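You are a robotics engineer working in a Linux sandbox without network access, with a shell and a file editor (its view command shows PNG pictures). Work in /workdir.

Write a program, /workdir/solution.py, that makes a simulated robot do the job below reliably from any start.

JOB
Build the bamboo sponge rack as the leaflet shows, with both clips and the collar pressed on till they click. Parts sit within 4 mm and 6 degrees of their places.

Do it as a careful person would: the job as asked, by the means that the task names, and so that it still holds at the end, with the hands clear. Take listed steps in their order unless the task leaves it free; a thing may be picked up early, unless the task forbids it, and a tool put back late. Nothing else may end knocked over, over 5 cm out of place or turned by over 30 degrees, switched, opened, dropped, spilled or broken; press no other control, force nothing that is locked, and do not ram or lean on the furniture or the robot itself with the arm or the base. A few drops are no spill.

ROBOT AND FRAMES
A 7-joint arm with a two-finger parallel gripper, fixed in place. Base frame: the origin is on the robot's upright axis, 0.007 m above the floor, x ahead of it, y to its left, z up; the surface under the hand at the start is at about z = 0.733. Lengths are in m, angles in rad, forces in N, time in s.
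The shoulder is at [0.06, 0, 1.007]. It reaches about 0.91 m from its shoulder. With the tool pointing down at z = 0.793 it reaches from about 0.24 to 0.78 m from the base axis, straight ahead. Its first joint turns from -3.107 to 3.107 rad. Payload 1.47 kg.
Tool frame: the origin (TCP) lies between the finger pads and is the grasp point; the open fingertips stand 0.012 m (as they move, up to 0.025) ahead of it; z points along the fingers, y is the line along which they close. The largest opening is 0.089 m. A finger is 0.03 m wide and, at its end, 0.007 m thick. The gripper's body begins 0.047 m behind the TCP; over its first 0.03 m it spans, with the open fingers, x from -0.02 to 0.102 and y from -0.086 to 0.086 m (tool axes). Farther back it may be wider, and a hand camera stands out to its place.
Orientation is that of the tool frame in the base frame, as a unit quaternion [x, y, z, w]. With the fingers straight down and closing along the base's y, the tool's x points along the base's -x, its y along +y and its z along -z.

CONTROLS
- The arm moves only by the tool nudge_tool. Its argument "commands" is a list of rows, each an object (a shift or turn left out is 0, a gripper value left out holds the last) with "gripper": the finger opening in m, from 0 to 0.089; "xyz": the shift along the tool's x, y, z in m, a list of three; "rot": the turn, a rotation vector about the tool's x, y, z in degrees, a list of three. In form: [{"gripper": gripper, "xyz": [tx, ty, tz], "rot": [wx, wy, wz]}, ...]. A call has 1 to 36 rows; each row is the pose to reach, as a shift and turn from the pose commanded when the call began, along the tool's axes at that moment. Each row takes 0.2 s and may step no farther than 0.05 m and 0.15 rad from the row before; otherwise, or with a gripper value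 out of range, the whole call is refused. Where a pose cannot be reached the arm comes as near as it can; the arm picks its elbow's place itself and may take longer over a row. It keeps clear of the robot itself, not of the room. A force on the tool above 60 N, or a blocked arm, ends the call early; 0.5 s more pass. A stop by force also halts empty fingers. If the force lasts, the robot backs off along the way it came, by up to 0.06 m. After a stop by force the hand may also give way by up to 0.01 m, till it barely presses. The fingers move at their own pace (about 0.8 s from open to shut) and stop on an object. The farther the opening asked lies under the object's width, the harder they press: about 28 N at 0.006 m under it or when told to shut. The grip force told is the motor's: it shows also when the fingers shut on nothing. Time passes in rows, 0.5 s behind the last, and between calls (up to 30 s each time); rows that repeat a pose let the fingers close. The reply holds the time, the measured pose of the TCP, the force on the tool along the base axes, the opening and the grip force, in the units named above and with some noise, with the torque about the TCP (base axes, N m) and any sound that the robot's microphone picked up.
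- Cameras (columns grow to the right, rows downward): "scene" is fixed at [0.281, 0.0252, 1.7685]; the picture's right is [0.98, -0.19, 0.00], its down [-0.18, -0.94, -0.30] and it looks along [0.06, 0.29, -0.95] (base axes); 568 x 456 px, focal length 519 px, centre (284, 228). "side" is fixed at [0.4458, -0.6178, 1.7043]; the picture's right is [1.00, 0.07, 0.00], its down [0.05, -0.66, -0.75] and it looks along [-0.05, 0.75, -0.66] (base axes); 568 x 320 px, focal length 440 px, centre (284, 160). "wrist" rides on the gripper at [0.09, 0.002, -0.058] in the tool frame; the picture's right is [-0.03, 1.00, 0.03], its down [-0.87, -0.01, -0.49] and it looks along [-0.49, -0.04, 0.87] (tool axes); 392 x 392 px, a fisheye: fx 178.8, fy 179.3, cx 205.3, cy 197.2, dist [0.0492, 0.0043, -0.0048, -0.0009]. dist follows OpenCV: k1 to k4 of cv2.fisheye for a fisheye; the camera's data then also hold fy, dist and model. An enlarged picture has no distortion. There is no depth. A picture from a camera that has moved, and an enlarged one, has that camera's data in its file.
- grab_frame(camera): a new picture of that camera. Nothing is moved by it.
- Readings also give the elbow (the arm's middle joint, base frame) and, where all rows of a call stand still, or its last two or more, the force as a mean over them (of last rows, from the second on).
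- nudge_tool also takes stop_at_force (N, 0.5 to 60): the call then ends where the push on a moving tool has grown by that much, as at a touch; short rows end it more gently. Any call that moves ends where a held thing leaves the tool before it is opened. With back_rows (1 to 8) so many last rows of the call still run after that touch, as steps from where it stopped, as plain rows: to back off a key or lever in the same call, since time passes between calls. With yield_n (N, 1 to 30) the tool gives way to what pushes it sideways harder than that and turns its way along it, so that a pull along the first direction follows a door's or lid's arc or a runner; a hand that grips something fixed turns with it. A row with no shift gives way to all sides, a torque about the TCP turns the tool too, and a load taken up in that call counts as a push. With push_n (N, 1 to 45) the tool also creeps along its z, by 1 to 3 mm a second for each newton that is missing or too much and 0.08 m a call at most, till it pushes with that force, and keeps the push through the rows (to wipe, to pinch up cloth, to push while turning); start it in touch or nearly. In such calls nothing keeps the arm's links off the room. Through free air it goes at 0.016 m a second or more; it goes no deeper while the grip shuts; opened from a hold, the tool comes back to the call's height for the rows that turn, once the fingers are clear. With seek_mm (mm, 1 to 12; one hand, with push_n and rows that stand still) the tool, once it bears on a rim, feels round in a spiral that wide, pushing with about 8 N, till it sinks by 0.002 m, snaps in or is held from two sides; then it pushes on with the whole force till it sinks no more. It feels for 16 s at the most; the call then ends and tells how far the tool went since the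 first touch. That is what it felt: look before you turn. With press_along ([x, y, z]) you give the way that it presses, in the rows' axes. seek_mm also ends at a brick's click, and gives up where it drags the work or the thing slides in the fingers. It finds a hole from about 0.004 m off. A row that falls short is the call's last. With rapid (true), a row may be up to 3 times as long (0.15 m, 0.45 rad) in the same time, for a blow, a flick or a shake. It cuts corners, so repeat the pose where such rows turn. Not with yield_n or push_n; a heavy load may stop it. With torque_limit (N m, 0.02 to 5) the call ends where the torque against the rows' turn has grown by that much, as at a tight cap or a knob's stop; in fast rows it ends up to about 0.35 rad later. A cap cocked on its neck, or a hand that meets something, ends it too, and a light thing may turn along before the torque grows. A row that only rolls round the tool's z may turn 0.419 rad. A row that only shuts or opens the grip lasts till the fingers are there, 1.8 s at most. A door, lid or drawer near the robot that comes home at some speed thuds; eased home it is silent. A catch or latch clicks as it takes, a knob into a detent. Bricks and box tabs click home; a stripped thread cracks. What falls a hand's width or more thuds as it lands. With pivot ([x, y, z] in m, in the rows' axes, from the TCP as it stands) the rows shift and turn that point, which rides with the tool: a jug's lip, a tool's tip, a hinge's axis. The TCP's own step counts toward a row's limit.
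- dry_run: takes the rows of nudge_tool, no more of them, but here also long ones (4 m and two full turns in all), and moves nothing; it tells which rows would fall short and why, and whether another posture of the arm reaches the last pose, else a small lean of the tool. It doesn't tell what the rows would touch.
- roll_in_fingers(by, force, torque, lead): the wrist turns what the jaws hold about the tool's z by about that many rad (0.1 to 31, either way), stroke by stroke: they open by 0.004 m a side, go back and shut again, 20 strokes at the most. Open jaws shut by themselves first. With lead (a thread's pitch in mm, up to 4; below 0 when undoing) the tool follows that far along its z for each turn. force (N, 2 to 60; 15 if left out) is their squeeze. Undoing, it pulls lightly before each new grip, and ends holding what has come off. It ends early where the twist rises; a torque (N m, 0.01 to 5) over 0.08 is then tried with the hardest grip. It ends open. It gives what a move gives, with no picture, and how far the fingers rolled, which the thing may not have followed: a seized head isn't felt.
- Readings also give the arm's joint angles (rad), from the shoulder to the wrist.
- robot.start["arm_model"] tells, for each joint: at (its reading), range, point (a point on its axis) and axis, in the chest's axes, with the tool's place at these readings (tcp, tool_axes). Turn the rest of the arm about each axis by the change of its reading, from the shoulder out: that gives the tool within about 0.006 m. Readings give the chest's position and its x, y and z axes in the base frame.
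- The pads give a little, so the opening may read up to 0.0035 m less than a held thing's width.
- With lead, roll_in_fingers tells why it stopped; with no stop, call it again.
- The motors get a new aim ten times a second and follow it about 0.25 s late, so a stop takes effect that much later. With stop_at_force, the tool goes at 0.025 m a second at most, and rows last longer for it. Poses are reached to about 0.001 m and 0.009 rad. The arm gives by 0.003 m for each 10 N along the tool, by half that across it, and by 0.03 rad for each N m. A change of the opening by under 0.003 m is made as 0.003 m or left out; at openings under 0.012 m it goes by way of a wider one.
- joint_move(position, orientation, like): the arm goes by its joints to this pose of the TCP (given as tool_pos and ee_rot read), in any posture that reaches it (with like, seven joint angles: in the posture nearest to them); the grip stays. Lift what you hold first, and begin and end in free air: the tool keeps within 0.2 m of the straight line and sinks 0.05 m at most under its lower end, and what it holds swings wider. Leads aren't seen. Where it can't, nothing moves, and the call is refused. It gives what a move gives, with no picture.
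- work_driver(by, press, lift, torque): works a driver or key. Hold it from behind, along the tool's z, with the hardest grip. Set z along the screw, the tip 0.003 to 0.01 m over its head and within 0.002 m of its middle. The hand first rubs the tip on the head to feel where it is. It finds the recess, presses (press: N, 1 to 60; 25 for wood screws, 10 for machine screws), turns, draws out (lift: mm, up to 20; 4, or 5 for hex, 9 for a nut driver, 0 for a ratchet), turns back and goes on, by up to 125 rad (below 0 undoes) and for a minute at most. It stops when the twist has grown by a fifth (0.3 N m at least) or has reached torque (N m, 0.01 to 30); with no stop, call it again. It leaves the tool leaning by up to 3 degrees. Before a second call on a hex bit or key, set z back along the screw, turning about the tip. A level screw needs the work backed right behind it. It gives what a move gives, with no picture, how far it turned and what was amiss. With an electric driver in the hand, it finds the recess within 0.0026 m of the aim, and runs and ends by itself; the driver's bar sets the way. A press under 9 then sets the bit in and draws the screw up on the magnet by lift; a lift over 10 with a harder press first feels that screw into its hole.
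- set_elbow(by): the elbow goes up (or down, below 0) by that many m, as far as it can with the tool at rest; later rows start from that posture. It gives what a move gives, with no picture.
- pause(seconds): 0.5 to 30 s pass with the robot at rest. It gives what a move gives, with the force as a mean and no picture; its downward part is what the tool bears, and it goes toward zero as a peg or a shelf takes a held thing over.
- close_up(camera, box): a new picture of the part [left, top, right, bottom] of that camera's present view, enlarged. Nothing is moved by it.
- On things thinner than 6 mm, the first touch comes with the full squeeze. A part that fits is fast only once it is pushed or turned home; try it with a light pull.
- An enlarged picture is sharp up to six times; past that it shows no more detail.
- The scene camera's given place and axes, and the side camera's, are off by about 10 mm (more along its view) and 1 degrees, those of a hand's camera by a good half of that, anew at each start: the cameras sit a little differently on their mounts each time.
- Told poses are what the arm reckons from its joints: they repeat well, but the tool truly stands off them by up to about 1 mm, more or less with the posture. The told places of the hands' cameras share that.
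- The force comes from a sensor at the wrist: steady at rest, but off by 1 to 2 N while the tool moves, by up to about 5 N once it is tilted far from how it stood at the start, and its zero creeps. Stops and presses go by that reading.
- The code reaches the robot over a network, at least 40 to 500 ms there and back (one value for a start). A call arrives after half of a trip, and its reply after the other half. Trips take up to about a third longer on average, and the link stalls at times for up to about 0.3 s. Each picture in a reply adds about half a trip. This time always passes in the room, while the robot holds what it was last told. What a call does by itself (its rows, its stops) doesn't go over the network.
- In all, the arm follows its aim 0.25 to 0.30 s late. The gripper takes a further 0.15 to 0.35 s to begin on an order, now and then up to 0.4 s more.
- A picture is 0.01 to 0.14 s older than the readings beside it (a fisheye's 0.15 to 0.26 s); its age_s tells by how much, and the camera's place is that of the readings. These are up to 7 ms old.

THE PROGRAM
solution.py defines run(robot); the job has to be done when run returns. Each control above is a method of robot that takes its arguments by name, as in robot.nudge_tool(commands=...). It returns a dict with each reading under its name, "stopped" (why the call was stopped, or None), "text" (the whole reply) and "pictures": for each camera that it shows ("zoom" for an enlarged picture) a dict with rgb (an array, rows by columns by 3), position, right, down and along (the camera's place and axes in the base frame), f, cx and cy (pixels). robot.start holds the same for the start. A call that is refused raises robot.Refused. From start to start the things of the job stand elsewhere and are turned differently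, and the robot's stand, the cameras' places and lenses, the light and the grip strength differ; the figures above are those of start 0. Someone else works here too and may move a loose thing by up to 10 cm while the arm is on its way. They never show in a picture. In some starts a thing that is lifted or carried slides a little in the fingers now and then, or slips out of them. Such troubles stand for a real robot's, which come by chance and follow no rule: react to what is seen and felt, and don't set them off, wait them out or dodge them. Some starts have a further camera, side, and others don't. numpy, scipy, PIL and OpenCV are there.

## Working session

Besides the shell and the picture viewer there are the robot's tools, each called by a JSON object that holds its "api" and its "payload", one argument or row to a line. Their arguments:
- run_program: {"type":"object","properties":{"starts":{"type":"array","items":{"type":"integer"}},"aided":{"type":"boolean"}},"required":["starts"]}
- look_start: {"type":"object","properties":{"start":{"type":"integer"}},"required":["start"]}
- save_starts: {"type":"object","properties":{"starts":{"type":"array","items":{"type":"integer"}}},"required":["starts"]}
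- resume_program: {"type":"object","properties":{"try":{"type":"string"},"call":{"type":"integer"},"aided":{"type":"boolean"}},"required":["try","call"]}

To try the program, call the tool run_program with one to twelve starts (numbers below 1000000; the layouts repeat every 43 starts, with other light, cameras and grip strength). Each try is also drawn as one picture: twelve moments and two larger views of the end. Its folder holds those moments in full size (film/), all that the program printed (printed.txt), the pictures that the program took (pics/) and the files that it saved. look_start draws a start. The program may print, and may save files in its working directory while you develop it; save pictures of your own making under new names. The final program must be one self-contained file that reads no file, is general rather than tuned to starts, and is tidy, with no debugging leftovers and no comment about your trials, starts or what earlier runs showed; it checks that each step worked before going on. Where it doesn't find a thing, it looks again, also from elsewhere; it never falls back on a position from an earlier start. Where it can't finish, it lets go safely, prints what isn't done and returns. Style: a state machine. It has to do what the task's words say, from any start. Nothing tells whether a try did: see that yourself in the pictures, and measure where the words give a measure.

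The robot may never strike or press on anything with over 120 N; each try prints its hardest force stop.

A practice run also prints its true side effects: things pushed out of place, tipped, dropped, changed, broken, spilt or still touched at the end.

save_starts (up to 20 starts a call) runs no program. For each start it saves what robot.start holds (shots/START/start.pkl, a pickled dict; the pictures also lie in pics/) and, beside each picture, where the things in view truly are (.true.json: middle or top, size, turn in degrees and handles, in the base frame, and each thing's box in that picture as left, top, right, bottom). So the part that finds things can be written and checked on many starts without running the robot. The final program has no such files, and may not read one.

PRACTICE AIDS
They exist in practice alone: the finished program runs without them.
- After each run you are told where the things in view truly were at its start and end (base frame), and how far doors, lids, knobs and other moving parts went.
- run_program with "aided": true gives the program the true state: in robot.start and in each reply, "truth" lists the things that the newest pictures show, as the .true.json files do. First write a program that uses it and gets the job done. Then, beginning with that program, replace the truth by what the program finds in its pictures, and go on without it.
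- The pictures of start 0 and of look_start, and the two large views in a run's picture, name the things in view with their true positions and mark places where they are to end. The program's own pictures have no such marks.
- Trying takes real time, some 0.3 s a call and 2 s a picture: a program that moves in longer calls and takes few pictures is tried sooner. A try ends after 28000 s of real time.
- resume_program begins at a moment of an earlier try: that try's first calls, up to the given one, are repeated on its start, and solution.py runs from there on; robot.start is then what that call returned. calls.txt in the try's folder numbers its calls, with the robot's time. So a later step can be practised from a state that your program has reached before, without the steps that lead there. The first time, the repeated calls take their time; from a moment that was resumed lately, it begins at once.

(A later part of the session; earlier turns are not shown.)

View /tmp/a.png

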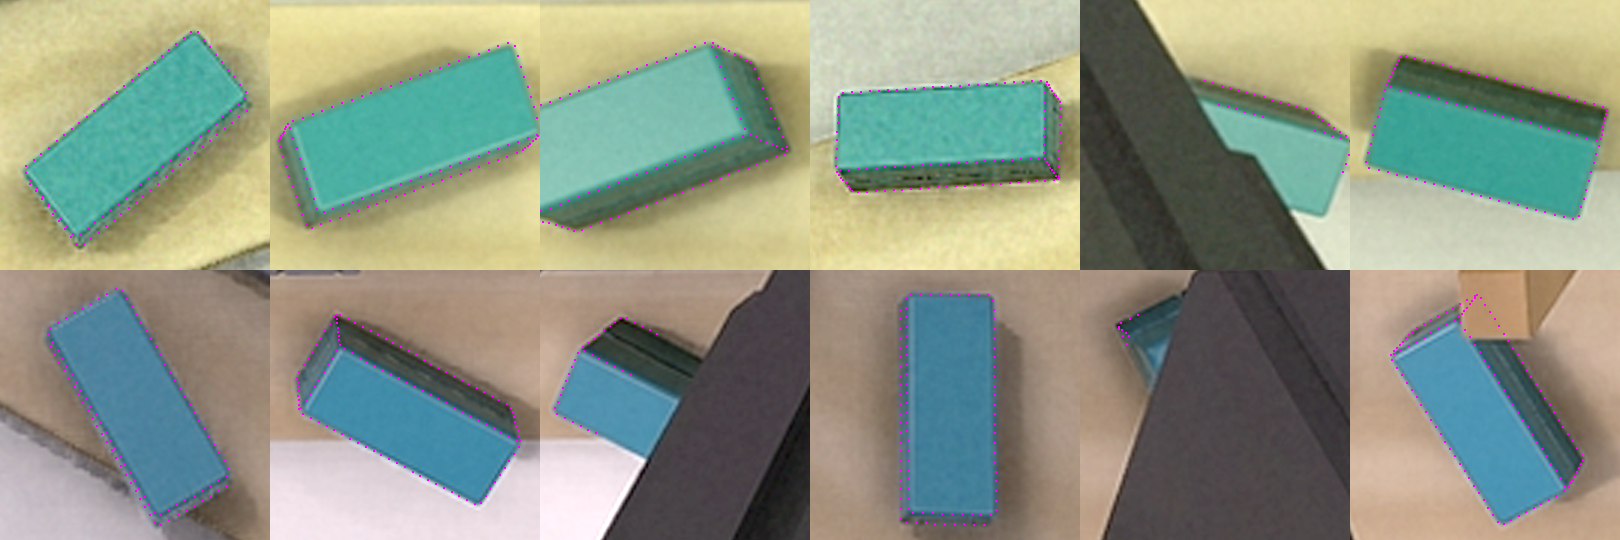

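```bash
cd /workdir && wc -l src/* && cat src/a_head.py src/b_parts.py
```

```text
  231 src/a_head.py
  203 src/b_parts.py
  151 src/c_fit.py
   67 src/d_kin.py
  198 src/e_arm.py
  122 src/f_find.py
  180 src/g_world.py
   89 src/h_move.py
   53 src/k_job.py
 1294 total
"""Builds the bamboo sponge rack: end panels, slats, rail, clips, holders, collar.

Parts are found and followed by fitting their edge models to close-ups of the scene and wrist
cameras. Poses are 4x4 matrices in the robot's base frame. The rack's frame lies under the middle
of its base, x toward the two rings, y toward the leaflet.
"""
import contextlib
import functools
import itertools
import operator
from collections import namedtuple
from dataclasses import dataclass

import cv2
import numpy as np
from scipy.optimize import least_squares, linprog
from scipy.spatial.transform import Rotation

MM = 0.001
X, Y, Z = np.eye(3)


# ------------------------------------------------------------------------------------------ poses

def pose(position=(0, 0, 0), turn=(0, 0, 0)):
    """A pose from a position and a rotation vector or matrix."""
    out = np.eye(4)
    turn = np.array(turn, float)
    out[:3, :3] = turn if turn.ndim == 2 else cv2.Rodrigues(turn)[0]
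    out[:3, 3] = position
    return out


def inverse(frame):
    return pose(-frame[:3, :3].T @ frame[:3, 3], frame[:3, :3].T)


def carry(frame, points):
    return np.asarray(points) @ frame[:3, :3].T + frame[:3, 3]


def shifted(frame, shift):
    return pose(shift) @ frame


def turn_of(frame):
    return Rotation.from_matrix(frame[..., :3, :3]).as_rotvec()


def unit(vector):
    return vector / np.maximum(np.linalg.norm(vector, axis=-1, keepdims=True), 1e-12)


def angle_between(a, b):
    return float(np.arccos(np.clip(unit(a) @ unit(b), -1, 1)))


def turn_onto(a, b):
    """The shortest rotation vector that takes direction a to direction b."""
    return unit(np.cross(a, b)) * angle_between(a, b)


def turned(frame, turn, about=None):
    """The pose turned about a point, by default its own origin."""
    about = frame[:3, 3] if about is None else about
    return pose(about, turn) @ pose(-about) @ frame


def distance(a, b):
    return float(np.linalg.norm(a[:3, 3] - b[:3, 3]))


# ----------------------------------------------------------------------------------------- shapes

class Solid:
    """A union of boxes, for sight lines and clearances."""

    def __init__(self, frames, halves):
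        self.frames = np.array(frames, float).reshape(-1, 4, 4)
        self.halves = np.array(halves, float).reshape(-1, 3)

    @staticmethod
    def of_corners(corners):
        corners = np.array(corners, float)
        return Solid([pose(c.mean(0)) for c in corners], np.abs(corners[:, 1] - corners[:, 0]) / 2)

    @staticmethod
    def union(solids):
        solids = [Solid([], []), *solids]
        return Solid(np.concatenate([s.frames for s in solids]), np.concatenate([s.halves for s in solids]))

    def at(self, frame):
        return Solid(frame @ self.frames, self.halves)

    def _local(self, points):
        frames = self.frames.astype(np.float32)
        return frames[:, :3, :3].transpose(0, 2, 1) @ (points.T.astype(np.float32) - frames[:, :3, 3:])

    def hides(self, points, eye):
        """Which of the points cannot be seen from the eye."""
        if not len(points):
            return np.zeros(0, bool)
        rays, centres = unit(points - eye), self.frames[:, :3, 3] - eye
        aim = unit(rays.mean(0))
        size = np.linalg.norm(self.halves, axis=1) / np.maximum(np.linalg.norm(centres, axis=1), 1e-6)
        cone = np.linalg.norm(rays - aim, axis=1).max() + np.where(size < 0.7, 1.1 * size, 2)
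        between = np.linalg.norm(unit(centres) - aim, axis=1) < cone
        boxes = Solid(self.frames[between], self.halves[between])
        start = boxes._local(points - 0.6 * MM * rays)
        way = boxes._local(eye[None]) - start
        way[way == 0] = 1e-9
        half = np.maximum(boxes.halves - 0.1 * MM, 0).astype(np.float32)[:, :, None]
        middle, spread = -start / way, half / np.abs(way)
        enter, leave = (middle - spread).max(1), (middle + spread).min(1)
        return ((enter < leave) & (leave > 0) & (leave < 1)).any(0)

    def corners(self):
        signs = np.array(list(itertools.product((-1, 1), repeat=3)))
        local = self.halves[:, None] * signs
        return (local @ self.frames[:, :3, :3].transpose(0, 2, 1) + self.frames[:, None, :3, 3]).reshape(-1, 3)

    def gap(self, other, limit=0.03):
        """The least gap to another solid, told up to the limit; negative where the two overlap."""
        spans = [solid.frames[:, :3, :3] * solid.halves[:, None] for solid in (self, other)]
        apart = self.frames[:, None, :3, 3] - other.frames[:, :3, 3]
        rough = np.abs(apart) - np.abs(spans[0]).sum(2)[:, None] - np.abs(spans[1]).sum(2)
        i, j = np.nonzero(rough.max(2) < limit)
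        own, others = self.frames[i, :3, :3].transpose(0, 2, 1), other.frames[j, :3, :3].transpose(0, 2, 1)
        crossed = np.cross(own[:, :, None], others[:, None]).reshape(-1, 9, 3)
        axes = np.concatenate([own, others, unit(crossed + 1e-9)], 1)
        extents = np.abs(axes @ np.concatenate([spans[0][i], spans[1][j]], 2)).sum(2)
        return float((np.abs(axes @ apart[i, j, :, None])[..., 0] - extents).max(1).min(initial=limit))

    def cloud(self, step):
        """Points all over the boxes' faces."""
        out = []
        for frame, half in zip(self.frames, self.halves):
            ticks = [np.linspace(-1, 1, 2 + int(2 * h / step)) for h in half]
            grid = np.stack(np.meshgrid(*ticks), -1).reshape(-1, 3)
            out.append(carry(frame, grid[np.abs(grid).max(1) == 1] * half))
        return np.concatenate(out)


NOTHING = Solid([], [])


class Shape:
    """A thing's edges and volume. It is drawn in millimetres; `done` scales it to metres."""

    def __init__(self, step=3.0, softness=1.0):
        self.step, self.softness = step, softness       # the spacing of its edge points; how vague its edges look
        self._rows, self._frames, self._halves, self._walls = [], [], [], []

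    def line(self, a, b, normal, other):
        count = max(1, int(np.linalg.norm(b - a) / self.step + 0.37))
        for k in range(count):
            self._rows.append([a + (b - a) * (k + 0.5) / count, unit(b - a), normal, other])

    def prism(self, outline, low, high, axes=(X, Y, Z), caps=(-1, 1)):
        """The edges of an anticlockwise outline drawn out along the third axis."""
        u, v, w = axes
        corners = [a * u + b * v for a, b in outline]
        sides = [unit(b - a) for a, b in zip(corners, corners[1:] + corners[:1])]
        normals = [(side @ v) * u - (side @ u) * v for side in sides]
        for k, (a, b) in enumerate(zip(corners, corners[1:] + corners[:1])):
            for cap in caps:
                level = (high if cap > 0 else low) * w
                self.line(a + level, b + level, normals[k], cap * w)
            if normals[k] @ normals[k - 1] < 0.85:
                self.line(a + low * w, a + high * w, normals[k], normals[k - 1])

    def fill(self, a, b, frame=np.eye(4)):
        self._frames.append(frame @ pose(np.add(a, b) / 2))
        self._halves.append(np.abs(np.subtract(b, a)) / 2)

    def block(self, a, b):
        self.prism([(a[0], a[1]), (b[0], a[1]), (b[0], b[1]), (a[0], b[1])], a[2], b[2])
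        self.fill(a, b)

    def lathe(self, profile, frame=np.eye(4)):
        """The rims and outer walls of an anticlockwise (radius, height) profile turned about z."""
        profile = np.array(profile, float)
        normals = unit(np.diff(profile, axis=0))[:, ::-1] * [1, -1]
        for k, (radius, height) in enumerate(profile[1:-1], 1):
            count = 4 * max(4, int(1.6 * radius / self.step))
            for angle in np.arange(count) * 2 * np.pi / count:
                out, along, up = (frame @ pose(turn=angle * Z))[:3, :3].T
                faces = [n[0] * out + n[1] * up for n in normals[k - 1:k + 1]]
                self._rows.append([frame[:3, 3] + radius * out + height * up, along, *faces])
        for (radius, low), (_, high), normal in zip(profile, profile[1:], normals):
            if normal[0] > 0.999:
                count = max(2, int((high - low) / self.step + 0.37))
                for height in low + (high - low) * (np.arange(count) + 0.5) / count:
                    self._walls += [[*carry(frame, height * Z), side * radius, *frame[:3, 2]] for side in (-1, 1)]

    def fill_tube(self, inner, outer, low, high, frame=np.eye(4)):
        for angle in np.arange(16) * np.pi / 8:
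            self.fill((inner, -0.19 * outer, low), (0.98 * outer, 0.19 * outer, high), frame @ pose(turn=angle * Z))

    def fill_rod(self, radius, low, high, frame=np.eye(4)):
        a, b = radius * np.cos(np.pi / 8), radius * np.sin(np.pi / 8)
        for angle in np.arange(4) * np.pi / 4:
            self.fill((-a, -b, low), (a, b, high), frame @ pose(turn=angle * Z))

    def done(self, scale):
        size = scale * MM
        self.points, self.tangents, *self.faces = np.array(self._rows).transpose(1, 0, 2)
        self.points = self.points * size
        self.walls = np.array(self._walls).reshape(-1, 7) * ([size] * 4 + [1] * 3)
        self.solid = Solid(self._frames, np.array(self._halves) * size)
        self.solid.frames[:, :3, 3] *= size
        self.corners = self.solid.corners()
        self.radius = float(np.linalg.norm(self.corners, axis=1).max())
        self.skin = np.random.default_rng(0).permutation(self.solid.cloud(2 * self.step * MM))[:150]
        return self

    def edges_from(self, eye):
        """Points and directions of the edges and outlines that show from an eye in the shape's frame."""
        sight = unit(eye - self.points)
        facing = np.maximum(*[(face * sight).sum(1) for face in self.faces]) > 0.03
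        centre, radius, axis = self.walls[:, :3], self.walls[:, 3:4], self.walls[:, 4:]
        across = np.cross(axis, eye - centre)
        ratio = np.clip(radius / np.maximum(np.linalg.norm(across, axis=1, keepdims=True), 1e-9), -1, 1)
        outline = centre + radius * (ratio * np.cross(unit(across), axis) + np.sqrt(1 - ratio ** 2) * unit(across))
        beside = np.abs(ratio[:, 0]) < 0.8
        points = np.concatenate([self.points[facing], outline[beside]])
        tangents = np.concatenate([self.tangents[facing], axis[beside]])
        shown = ~self.solid.hides(points, eye) & (np.abs((tangents * unit(eye - points)).sum(1)) < 0.97)
        return points[shown], tangents[shown]


# ------------------------------------------------------------------------------------------ parts
# Sizes are in millimetres at scale 1; the scale is measured. A part's origin is its middle.

USUAL_SCALE = 0.96
SLOTS = (-127.7, 42.3)
RINGS = ((112.4, 43.0), (112.4, -43.0))
PLATE, BOARD = 14.0, 12.0
NOTCHES = (18.0, -10.0, -38.0, -66.0)
FORK = 58.9
CLIP_DEPTH = 8.0


def base_shape():
    shape = Shape(4.0)
    outline = [(143.5 * sx + 11.2 * np.cos(t), 78.4 * sy + 11.2 * np.sin(t))
               for quarter, (sx, sy) in enumerate([(1, 1), (-1, 1), (-1, -1), (1, -1)])
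               for t in (quarter + np.linspace(0, 1, 5)) * np.pi / 2]
    shape.prism(outline, 0, PLATE - 0.2, caps=(1,))
    shape.fill((-151, -86, 0), (151, 86, PLATE - 0.2))
    for x, side in itertools.product(SLOTS, (-1, 1)):
        wall = [(5.5, PLATE), (10.3, PLATE), (10.3, 31.8), (5.5, 30.6)]
        shape.prism([(side * x + u, z) for u, z in wall], -83.6, 83.6, (side * X, Z, Y))
        shape.fill((x + side * 5.5, -83.6, PLATE), (x + side * 10.3, 83.6, 30.6))
        end = [(78.4, PLATE), (83.6, PLATE), (83.6, 31.8), (78.4, 30.6)]
        shape.prism(end, x - 5.5, x + 5.5, (side * Y, Z, X), caps=())
        shape.fill((x - 5.5, side * 78.4, PLATE), (x + 5.5, side * 83.6, 30.6))
    for x, y in RINGS:
        ring = [(40, PLATE), (30, PLATE), (30, 25.4), (25.6, 25.2), (25.6, PLATE), (0, PLATE)]
        shape.lathe(ring, pose((x, y, 0)))
        shape.fill_tube(25.6, 30, PLATE, 25.2, pose((x, y, 0)))
    return shape


def board_shape():
    shape = Shape(6.0)
    shape.block((-390, -140.5, -BOARD), (390, 159.5, 0))
    stands = [(-195 - 42 * k, 9.5, 8, 7) for k in range(4)]
    stands += [(-363, 9.5, 9.5, 10), (195, 60, 8.5, 15), (245, 60, 8.5, 15)]
    for (x, y, apart, height), side, end in itertools.product(stands, (-1, 1), (-50, 50)):
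        shape.block((x + side * apart - 2.8, y + end - 8, 0), (x + side * apart + 2.8, y + end + 8, height))
    return shape


def leaflet_shape():
    """The leaning card with its ruled lines; the origin is the middle of its lower edge."""
    shape = Shape(8.0)
    face = pose(turn=np.radians(61) * X)
    lines = [((-x, y), (x, y)) for x, y in ((209, 0), (200, 8.5), (200, 95.5), (200, 185))]
    lines += [((x, low), (x, 185)) for x, low in ((-209, 0), (-200.5, 9), (-100, 96), (0, 9), (100, 96), (209, 0))]
    for ends in lines:
        shape.line(*carry(face, np.pad(ends, ((0, 0), (0, 1)))), face[:3, 2], face[:3, 2])
    shape.fill((-212, 0, -10), (212, 305, 0), face)
    shape.fill((-212, 10, 0), (212, 195, 4))
    return shape


def panel_shape():
    shape = Shape(3.0)
    outline = [(-77.8, -70), (77.8, -70), (77.8, 68), (76, 69.9), (FORK + 8.3, 69.9), (FORK + 6.5, 68),
               (FORK + 6.5, 49), (FORK - 6.5, 49), (FORK - 6.5, 68), (FORK - 8.3, 69.9), (40, 69.9), (40, -20.2)]
    for y in NOTCHES:
        outline += [(y + 6.9, -20.2), (y + 4.9, -22.2), (y + 4.9, -28.2),
                    (y - 4.9, -28.2), (y - 4.9, -22.2), (y - 6.9, -20.2)]
        shape.fill((-5, y + 5.9, -28.2), (5, y + 22.1, -20.2))
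    shape.prism(outline + [(-77.8, -20.2)], -5, 5, (Y, Z, X))
    shape.fill((-5, -77.8, -28.2), (5, -71.9, -20.2))
    shape.fill((-5, -77.8, -70), (5, 77.8, -28.2))
    shape.fill((-5, 40, -28.2), (5, 77.8, 49))
    shape.fill((-5, 40, 49), (5, FORK - 6.5, 69))
    shape.fill((-5, FORK + 6.5, 49), (5, 77.8, 69))
    return shape


def slat_shape():
    shape = Shape(3.0)
    outline = [(-102.9, -11)]
    for x in (-85, 85):
        outline += [(x - 7.8, -11), (x - 5.8, -9), (x - 5.8, -3), (x + 5.8, -3), (x + 5.8, -9), (x + 7.8, -11)]
        shape.fill((x * 1.08, -4.4, -11), (x * 1.21, 4.4, -3))
    shape.prism(outline + [(102.9, -11), (102.9, 11), (-102.9, 11)], -4.4, 4.4, (X, Z, Y))
    shape.fill((-102.9, -4.4, -3), (102.9, 4.4, 11))
    shape.fill((-78.2, -4.4, -11), (78.2, 4.4, -2))
    return shape


def rail_shape():
    shape = Shape(3.0, softness=1.8)
    along = pose(turn=np.pi / 2 * Y)
    shape.lathe([(0, -104.5), (8.9, -104.5), (8.9, -96), (6, -96), (6, 96), (8.9, 96), (8.9, 104.5), (0, 104.5)], along)
    for radius, low, high in ((6, -96, 96), (8.9, -104.5, -96), (8.9, 96, 104.5)):
        shape.fill_rod(radius, low, high, along)
    return shape


def clip_shape():
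    shape = Shape(2.0)
    roof = CLIP_DEPTH - 8
    for x, y, top in ((9.15, 23.05, 7.7), (5.4, 19.4, roof)):
        shape.prism([(-x, -y), (x, -y), (x, y), (-x, y)], -7.9, top)
    shape.fill((-9.15, -23.05, roof), (9.15, 23.05, 7.7))
    for side in (-1, 1):
        shape.fill((side * 5.4, -23.05, -7.9), (side * 9.15, 23.05, roof + 1))
        shape.fill((-9.15, side * 19.4, -7.9), (9.15, side * 23.05, roof + 1))
    return shape


def holder_shape(height):
    shape = Shape(2.5)
    top = height / 2
    shape.lathe([(0, 0.5 - top), (25.05, 0.5 - top), (25.05, top - 0.2), (21.6, top - 0.8), (21.6, 0)])
    shape.fill_tube(21.6, 25.05, 0.5 - top, top - 0.8)
    shape.fill_rod(23, 0.5 - top, 4 - top)
    return shape


def collar_shape():
    shape = Shape(2.5)
    shape.lathe([(13, 0), (13, -8.7), (20.7, -8.7), (20.7, -1), (25.4, -1), (25.4, 9), (16, 9), (13, 6), (13, 0)])
    shape.fill_tube(16, 25.4, -1, 9)
    shape.fill_tube(13, 20.7, -8.7, 6)
    return shape


Pinch = namedtuple("Pinch", "point axis width cost")
Pinch.__doc__ = "Where the fingers can close on a part, along which axis, and how much worse than the best it is."
Rest = namedtuple("Rest", "turn span", defaults=[360])
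Rest.__doc__ = "A way that a part can lie: its turn from upright, and the degrees of yaw to try it in."

QUARTER = np.pi / 2


def turns_about(axis, degrees):
    return [pose(turn=np.radians(angle) * axis) for angle in degrees]


@dataclass(eq=False)
class Kind:
    """All that is known of one sort of part."""
    name: str
    count: int
    shape: Shape
    tint: str
    rests: list             # the ways that it can lie, the usual two first
    pinches: list
    likes: list             # the turns after which it looks the same
    bite: float             # how far the fingertips reach past the pinched point
    entry: float            # how far it slides into its seat
    spin: np.ndarray = None     # the axis of a round part
    clicks: bool = False

    def squared(self, frame):
        """The pose with a round part spun so that its y lies level and its z points up if it can."""
        if self.spin is None:
            return frame
        y, across = frame[:3, 1], frame[:3, :3] @ np.cross(self.spin, Y)
        return frame @ pose(turn=np.arctan2(-y[2], across[2]) * self.spin)


def catalogue(scale):
    def pinch(point, axis, width, cost=0.0):
        return Pinch(np.multiply(point, scale * MM), axis, width * scale * MM, cost)

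    spots = (0, -20, 20, -40, 40, -60, 60)
    around = [turn[:3, 1] for turn in turns_about(Z, range(0, 180, 15))]
    rolls = turns_about(X, (0, -15, 15, -30, 30))
    end_for_end, any_way = turns_about(Z, (0, 180)), turns_about(Z, range(0, 360, 30))
    round_rests = [Rest(0 * X, 1), Rest(0.44 * X), Rest(QUARTER * X, 180)]
    kinds = [
        Kind("end panel", 2, panel_shape().done(scale), "wood",
             [Rest(0 * X, 180), Rest(np.pi * Z, 180), Rest(QUARTER * Y), Rest(-QUARTER * Y)],
             [pinch((0, FORK, 50), X, 10), pinch((0, 10, -35), X, 10, 3), pinch((0, FORK, 5), Y, 38, 3),
              pinch((0, FORK, 35), Y, 38, 3.5)], [pose()], bite=12 * MM, entry=18 * MM),
        Kind("brush holder", 1, holder_shape(95).done(scale), "white", round_rests,
             [pinch(z * Z, axis, 50, cost) for axis in around for z, cost in ((30, 0), (5, 1))],
             any_way, bite=12 * MM, entry=12 * MM, spin=Z),
        Kind("scourer holder", 1, holder_shape(42).done(scale), "teal", round_rests,
             [pinch(7 * Z, axis, 50) for axis in around], any_way, bite=11 * MM, entry=12 * MM, spin=Z),
        Kind("brush collar", 1, collar_shape().done(scale), "teal", round_rests,
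             [pinch(4 * Z, axis, 51) for axis in around], any_way, bite=4 * MM, entry=8 * MM, spin=Z, clicks=True),
        Kind("rail clip", 2, clip_shape().done(scale), "teal", [Rest(0 * X, 180), Rest(QUARTER * Y, 180)],
             [pinch(0 * Z, X, 18.8), pinch(0 * Z, Y, 46.8, 0.5)],
             end_for_end, bite=5 * MM, entry=CLIP_DEPTH * MM, clicks=True),
        Kind("slat", 4, slat_shape().done(scale), "wood", [Rest(0 * X, 180), Rest(QUARTER * X, 180)],
             [pinch((x, 0, 2), Y, 9, (x / 35) ** 2) for x in spots]
             + [pinch(x * X, Z, 22, 1 + (x / 80) ** 2) for x in spots], end_for_end, bite=7 * MM, entry=16 * MM),
        Kind("cloth rail", 1, rail_shape().done(scale), "metal", [Rest(0 * X, 180)],
             [pinch(x * X, roll[:3, 1], 12, (x / 25) ** 2) for x in spots for roll in rolls],
             [flip @ roll for flip in end_for_end for roll in rolls], bite=7 * MM, entry=21 * MM, spin=X),
    ]
    return {kind.name: kind for kind in kinds}


class Part:
    """One part, and where it was last seen; its pose is None while it is lost."""

    def __init__(self, kind):
        self.kind, self.pose = kind, None

    @property
    def solid(self):
        return self.kind.shape.solid.at(self.pose)
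```

```bash
cd /workdir && cat src/c_fit.py src/d_kin.py
```

```text
# ----------------------------------------------------------------------------------- edge fitting

def camera_pose(picture):
    axes = np.array([picture["right"], picture["down"], picture["along"]]).T
    return pose(picture["position"], Rotation.from_matrix(axes).as_matrix())


class View:
    """An undistorted picture, its camera and its colour gradients."""

    def __init__(self, picture, camera, blind=NOTHING, tool=None):
        self.camera, self.blind, self.tool = camera, blind, tool
        self.rgb = np.ascontiguousarray(picture["rgb"])
        self.focal = float(picture["f"])
        self.centre = np.array([picture["cx"], picture["cy"]]) - 0.5
        tones = np.log(self.rgb + np.float32(0.25 * self.rgb.mean() + 1), dtype=np.float32)
        tones = cv2.GaussianBlur(tones, (0, 0), 0.8)
        self.slopes = [cv2.Sobel(tones, -1, 1 - k, k, scale=1 / 8) for k in (0, 1)]
        self.faint = 0.003 + 1.5 * float(np.median(np.linalg.norm(self.slopes[0][::3, ::3], axis=2)))
        self._tints = {}

    @property
    def eye(self):
        return self.camera[:3, 3]

    def pixels(self, in_camera):
        return in_camera[..., :2] / np.maximum(in_camera[..., 2:], 1e-4) * self.focal + self.centre

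    def project(self, points):
        return self.pixels(carry(inverse(self.camera), points))

    def holds(self, pixels, margin=3):
        return ((pixels > margin) & (pixels < np.array(self.rgb.shape[1::-1]) - 1 - margin)).all(-1)

    def tinted(self, tint):
        """How well each pixel's colour suits the tint, from 0 to 1."""
        if tint not in self._tints:
            red, green, blue = cv2.split(np.log(cv2.blur(self.rgb, (3, 3)).astype(np.float32) + 4))
            warmth, tealness = red - blue, np.minimum(green, blue + 0.1) - red
            plain = 0.45 - np.maximum(warmth, 2 * tealness)
            margin = {"teal": tealness - 0.2, "wood": warmth - 0.3, "white": plain, "metal": plain + 0.1,
                      "dark": np.minimum(plain, np.percentile(green, 85) - green - 0.15)}[tint]
            self._tints[tint] = np.clip(0.5 + margin / 0.2, 0, 1).astype(np.float32)
        return self._tints[tint]

    def edges_near(self, pixels, normals, reach, count):
        """Offsets along the normals, and strengths from 0 to 1, of the clearest edges about each pixel."""
        steps = np.arange(-reach - 1, reach + 2)
        normals = normals.astype(np.float32)[:, None]
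        along = normals[..., ::-1] * np.float32([-1, 1])
        line = (pixels[:, None] + steps[:, None] * normals).astype(np.float32)
        du, dv = [sum(cv2.remap(slope, line + k * along, None, cv2.INTER_LINEAR) for k in (-1.5, 0, 1.5)) / 3
                  for slope in self.slopes]
        rise = np.linalg.norm(du * normals[..., :1] + dv * normals[..., 1:], axis=2)
        skew = np.linalg.norm(du * along[..., :1] + dv * along[..., 1:], axis=2)[:, 1:-1]
        before, here, after = rise[:, :-2], rise[:, 1:-1], rise[:, 2:]
        clear = np.where((here > before) & (here >= after), np.maximum(here - 1.5 * skew - 0.5 * self.faint, 0), 0)
        offsets = steps[1:-1] + 0.5 * (after - before) / np.maximum(2 * here - before - after, 1e-6)
        best = np.argsort(-clear, axis=1)[:, :count]
        clear = np.take_along_axis(clear, best, 1)
        offsets = np.where(clear > 0, np.take_along_axis(offsets, best, 1), 0)
        return offsets.astype(np.float32), (clear / (clear + self.faint)).astype(np.float32)


Sight = namedtuple("Sight", "view shape in_camera screen")
Sight.__doc__ = "A shape in a view: in_camera(values) gives its pose there, and screen is what may hide it."
Fit = namedtuple("Fit", "values support count spread")


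def rarity(directions):
    """Weights, averaging one, that let the few edges across a long thing count beside the many along it."""
    double = np.exp(2j * np.arctan2(directions[:, 1], directions[:, 0]))
    weights = np.exp(8 * (double[:, None] * double.conj()).real).sum(1) ** -0.6
    return weights / weights.mean()


def edge_samples(sight, values, spread):
    """The visible edge points' pixels, normals, pixels per metre and normal shifts per spread of each value."""
    view, frame = sight.view, sight.in_camera(values)
    points, tangents = sight.shape.edges_from(np.linalg.inv(frame)[:3, 3])
    local = carry(frame, points)
    shown = view.holds(view.pixels(local)) & (local[:, 2] > 0.015)
    shown[shown] = ~Solid.union([sight.screen, view.blind]).hides(carry(view.camera, local[shown]), view.eye)
    points, local = points[shown], local[shown]
    pixels = view.pixels(local)
    normals = unit(view.pixels(carry(frame, points + 1e-4 * tangents[shown])) - pixels)[:, ::-1] * [1, -1]
    moved = [view.pixels(carry(sight.in_camera(values + 0.001 * step), points)) for step in np.diag(spread)]
    return pixels, normals, view.focal / local[:, 2], 1000 * ((np.array(moved) - pixels) * normals).sum(2).T


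def settle(starts, prior, shifts, offsets, strengths, widths, weight):
    """Lets each start slide onto the nearest edges while their pull narrows; gives the ends and their hits."""
    shifts = shifts.astype(np.float32)
    for width in widths:
        width = width.astype(np.float32)
        misses = offsets - (starts.astype(np.float32) @ shifts.T)[..., None]
        pulls = strengths * np.exp(-0.5 * np.minimum((misses / width[:, None]) ** 2, 50))
        shares = pulls / (pulls.sum(2, keepdims=True) + 0.15) * (weight / width ** 2)[:, None]
        firmness = (shifts.T * shares.sum(2)[:, None]).astype(float) @ shifts + np.eye(len(prior))
        drive = (shares * misses).sum(2) @ shifts + prior - starts
        starts = starts + np.linalg.solve(firmness, drive[..., None])[..., 0]
    return starts, pulls.max(2), firmness


def fit_edges(sights, spread, tries=24):
    """The values, about zero within their spread, at which the shapes' edges lie on those of the pictures."""
    spread = np.asarray(spread, float)
    values = np.zeros(len(spread))
    for share in ((1.0, 0.2, 0.0) if tries else (0.0, 0.0)):
        found = []
        for sight in sights:
            pixels, normals, zoom, shifts = edge_samples(sight, values, spread)
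            if len(pixels) < 4:
                continue
            some = slice(None, None, 1 + len(pixels) // 200 if share else 1)
            doubt = share * np.linalg.norm(shifts[some], axis=1)
            reach = int(np.clip(2.2 * np.percentile(doubt, 90) + 1.2 * MM * np.median(zoom), 4, 70))
            edges = sight.view.edges_near(pixels[some], normals[some], reach, 6 if share else 3)
            found.append((shifts[some], *edges, zoom[some], doubt, rarity(normals[some])))
        if sum(len(rows[0]) for rows in found) < 12:
            return Fit(values, 0.0, 0, spread)
        shifts, offsets, strengths, zoom, doubt, weights = map(np.concatenate, zip(*found))
        narrow = np.maximum(0.7, 0.25 * MM * zoom) * sights[0].shape.softness
        wide = np.maximum(2 * narrow, 0.4 * doubt)
        widths = [wide * (narrow / wide) ** min(1, k / 7) for k in range(10)]
        starts = share * np.random.default_rng(0).normal(size=(max(1, int(tries * share ** 0.5)), len(spread)))
        starts[0] = 0
        prior = -values / spread
        ends, hits, firmness = settle(starts, prior, shifts, offsets, strengths, widths, 0.5 * weights)
        hits = hits * weights
        best = np.argmax(hits.mean(1) - 0.002 * ((ends - prior) ** 2).sum(1))
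        values = values + ends[best] * spread
    left = spread * np.sqrt(np.diag(np.linalg.inv(firmness[best])))
    return Fit(values, float(hits[best].mean()), len(weights), left)


def fit_pose(shape, guess, views, spread, screen=NOTHING, shifts=np.eye(3), turns=None, pivot=None, tries=24):
    """Fits a pose. The spread is that of three shifts and three turns, by default about the shape's own axes."""
    turns = guess[:3, :3] if turns is None else turns

    def moved(values):
        return shifted(turned(guess, turns @ values[3:], pivot), shifts @ values[:3])

    def seen_from(view):
        front = inverse(view.camera)
        return lambda values: front @ moved(values)

    fit = fit_edges([Sight(view, shape, seen_from(view), screen) for view in views], spread, tries)
    return moved(fit.values), fit


# ------------------------------------------------------------------------------------- kinematics

JOINT_ROOM = 0.06


class Kinematics:
    """Forward and inverse kinematics, for many postures at once."""

    def __init__(self, start):
        model = start["arm_model"]
        self.home = np.array(model["at"])
        self.limits = np.array(model["range"])
        self.axes = unit(np.array(model["axis"]))
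        self.points = np.array(model["point"]) + start["chest position"]
        self.shoulder = self.points[0]
        axes = Rotation.from_matrix(np.array(model["tool_axes"]).T).as_matrix()
        self.tool = pose(np.add(model["tcp"], start["chest position"]), axes)
        self.skews = np.array([np.cross(np.eye(3), axis) for axis in self.axes])

    def forward(self, joints):
        """Tool poses, and each joint's axis and a point on it."""
        frames = np.tile(np.eye(4), (len(joints), 1, 1))
        step = frames.copy()
        axes, points = [], []
        for angles, axis, point, skew in zip(joints.T[..., None, None] - self.home[:, None, None, None],
                                             self.axes, self.points, self.skews):
            axes.append(frames[:, :3, :3] @ axis)
            points.append(frames[:, :3, :3] @ point + frames[:, :3, 3])
            step[:, :3, :3] = np.eye(3) + np.sin(angles) * skew + (1 - np.cos(angles)) * (skew @ skew)
            step[:, :3, 3] = point - step[:, :3, :3] @ point
            frames = frames @ step
        return frames @ self.tool, np.stack(axes, 1), np.stack(points, 1)

    def follow(self, goals, joints, rounds=14):
        """The postures near the given ones that reach the goals, and their room to any limit (-1: no reach)."""
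        joints = np.array(np.broadcast_to(joints, (len(goals), 7)))
        for _ in range(rounds):
            tools, axes, points = self.forward(joints)
            miss = np.c_[goals[:, :3, 3] - tools[:, :3, 3],
                         0.3 * turn_of(goals[:, :3, :3] @ tools[:, :3, :3].transpose(0, 2, 1))]
            rates = np.concatenate([np.cross(axes, tools[:, None, :3, 3] - points), 0.3 * axes], 2)
            rates[:, 2] = 0
            step = (rates @ np.linalg.solve(rates.transpose(0, 2, 1) @ rates + 1e-4 * np.eye(6), miss[..., None]))[..., 0]
            joints += step / np.maximum(1, np.abs(step).max(1, keepdims=True) / 0.5)
            joints[:, 3] = np.maximum(joints[:, 3], 0.4)
        room = np.minimum(joints - self.limits[:, 0], self.limits[:, 1] - joints).min(1)
        room = np.minimum(room, joints[:, 3] - 0.4)
        return joints, np.where(np.linalg.norm(miss, axis=1) < MM, room, -1)

    def solve(self, goals, swivels=(0.0, -0.6, 0.6, -1.1, 1.1)):
        """Elbow-up postures for the goals, and their room. The elbow swivels out only to free the wrist."""
        wrist = goals[:, :3, 3] - 0.25 * goals[:, :3, 2] - self.shoulder
        joints = np.tile([0, 0.4, swivels[0], 1.6, 0, 1.1, 0], (len(goals), 1))
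        joints[:, 0] = np.arctan2(wrist[:, 1], wrist[:, 0]) - 0.7 * swivels[0]
        rest = self.forward(joints)[0][:, :3, :3].transpose(0, 2, 1) @ goals[:, :3, :3]
        joints[:, 6] = np.arctan2(rest[:, 1, 0] - rest[:, 0, 1], rest[:, 0, 0] + rest[:, 1, 1])
        joints = self.follow(goals, joints)[0]
        joints[:, ::2] = (joints[:, ::2] + np.pi) % (2 * np.pi) - np.pi
        joints, room = self.follow(goals, joints, 3)
        cramped = np.flatnonzero((room > -1) & (room < 2 * JOINT_ROOM))
        if len(cramped) and swivels[1:]:
            others, more = self.solve(goals[cramped], swivels[1:])
            better = more > room[cramped]
            joints[cramped[better]], room[cramped[better]] = others[better], more[better]
        return joints, room
```

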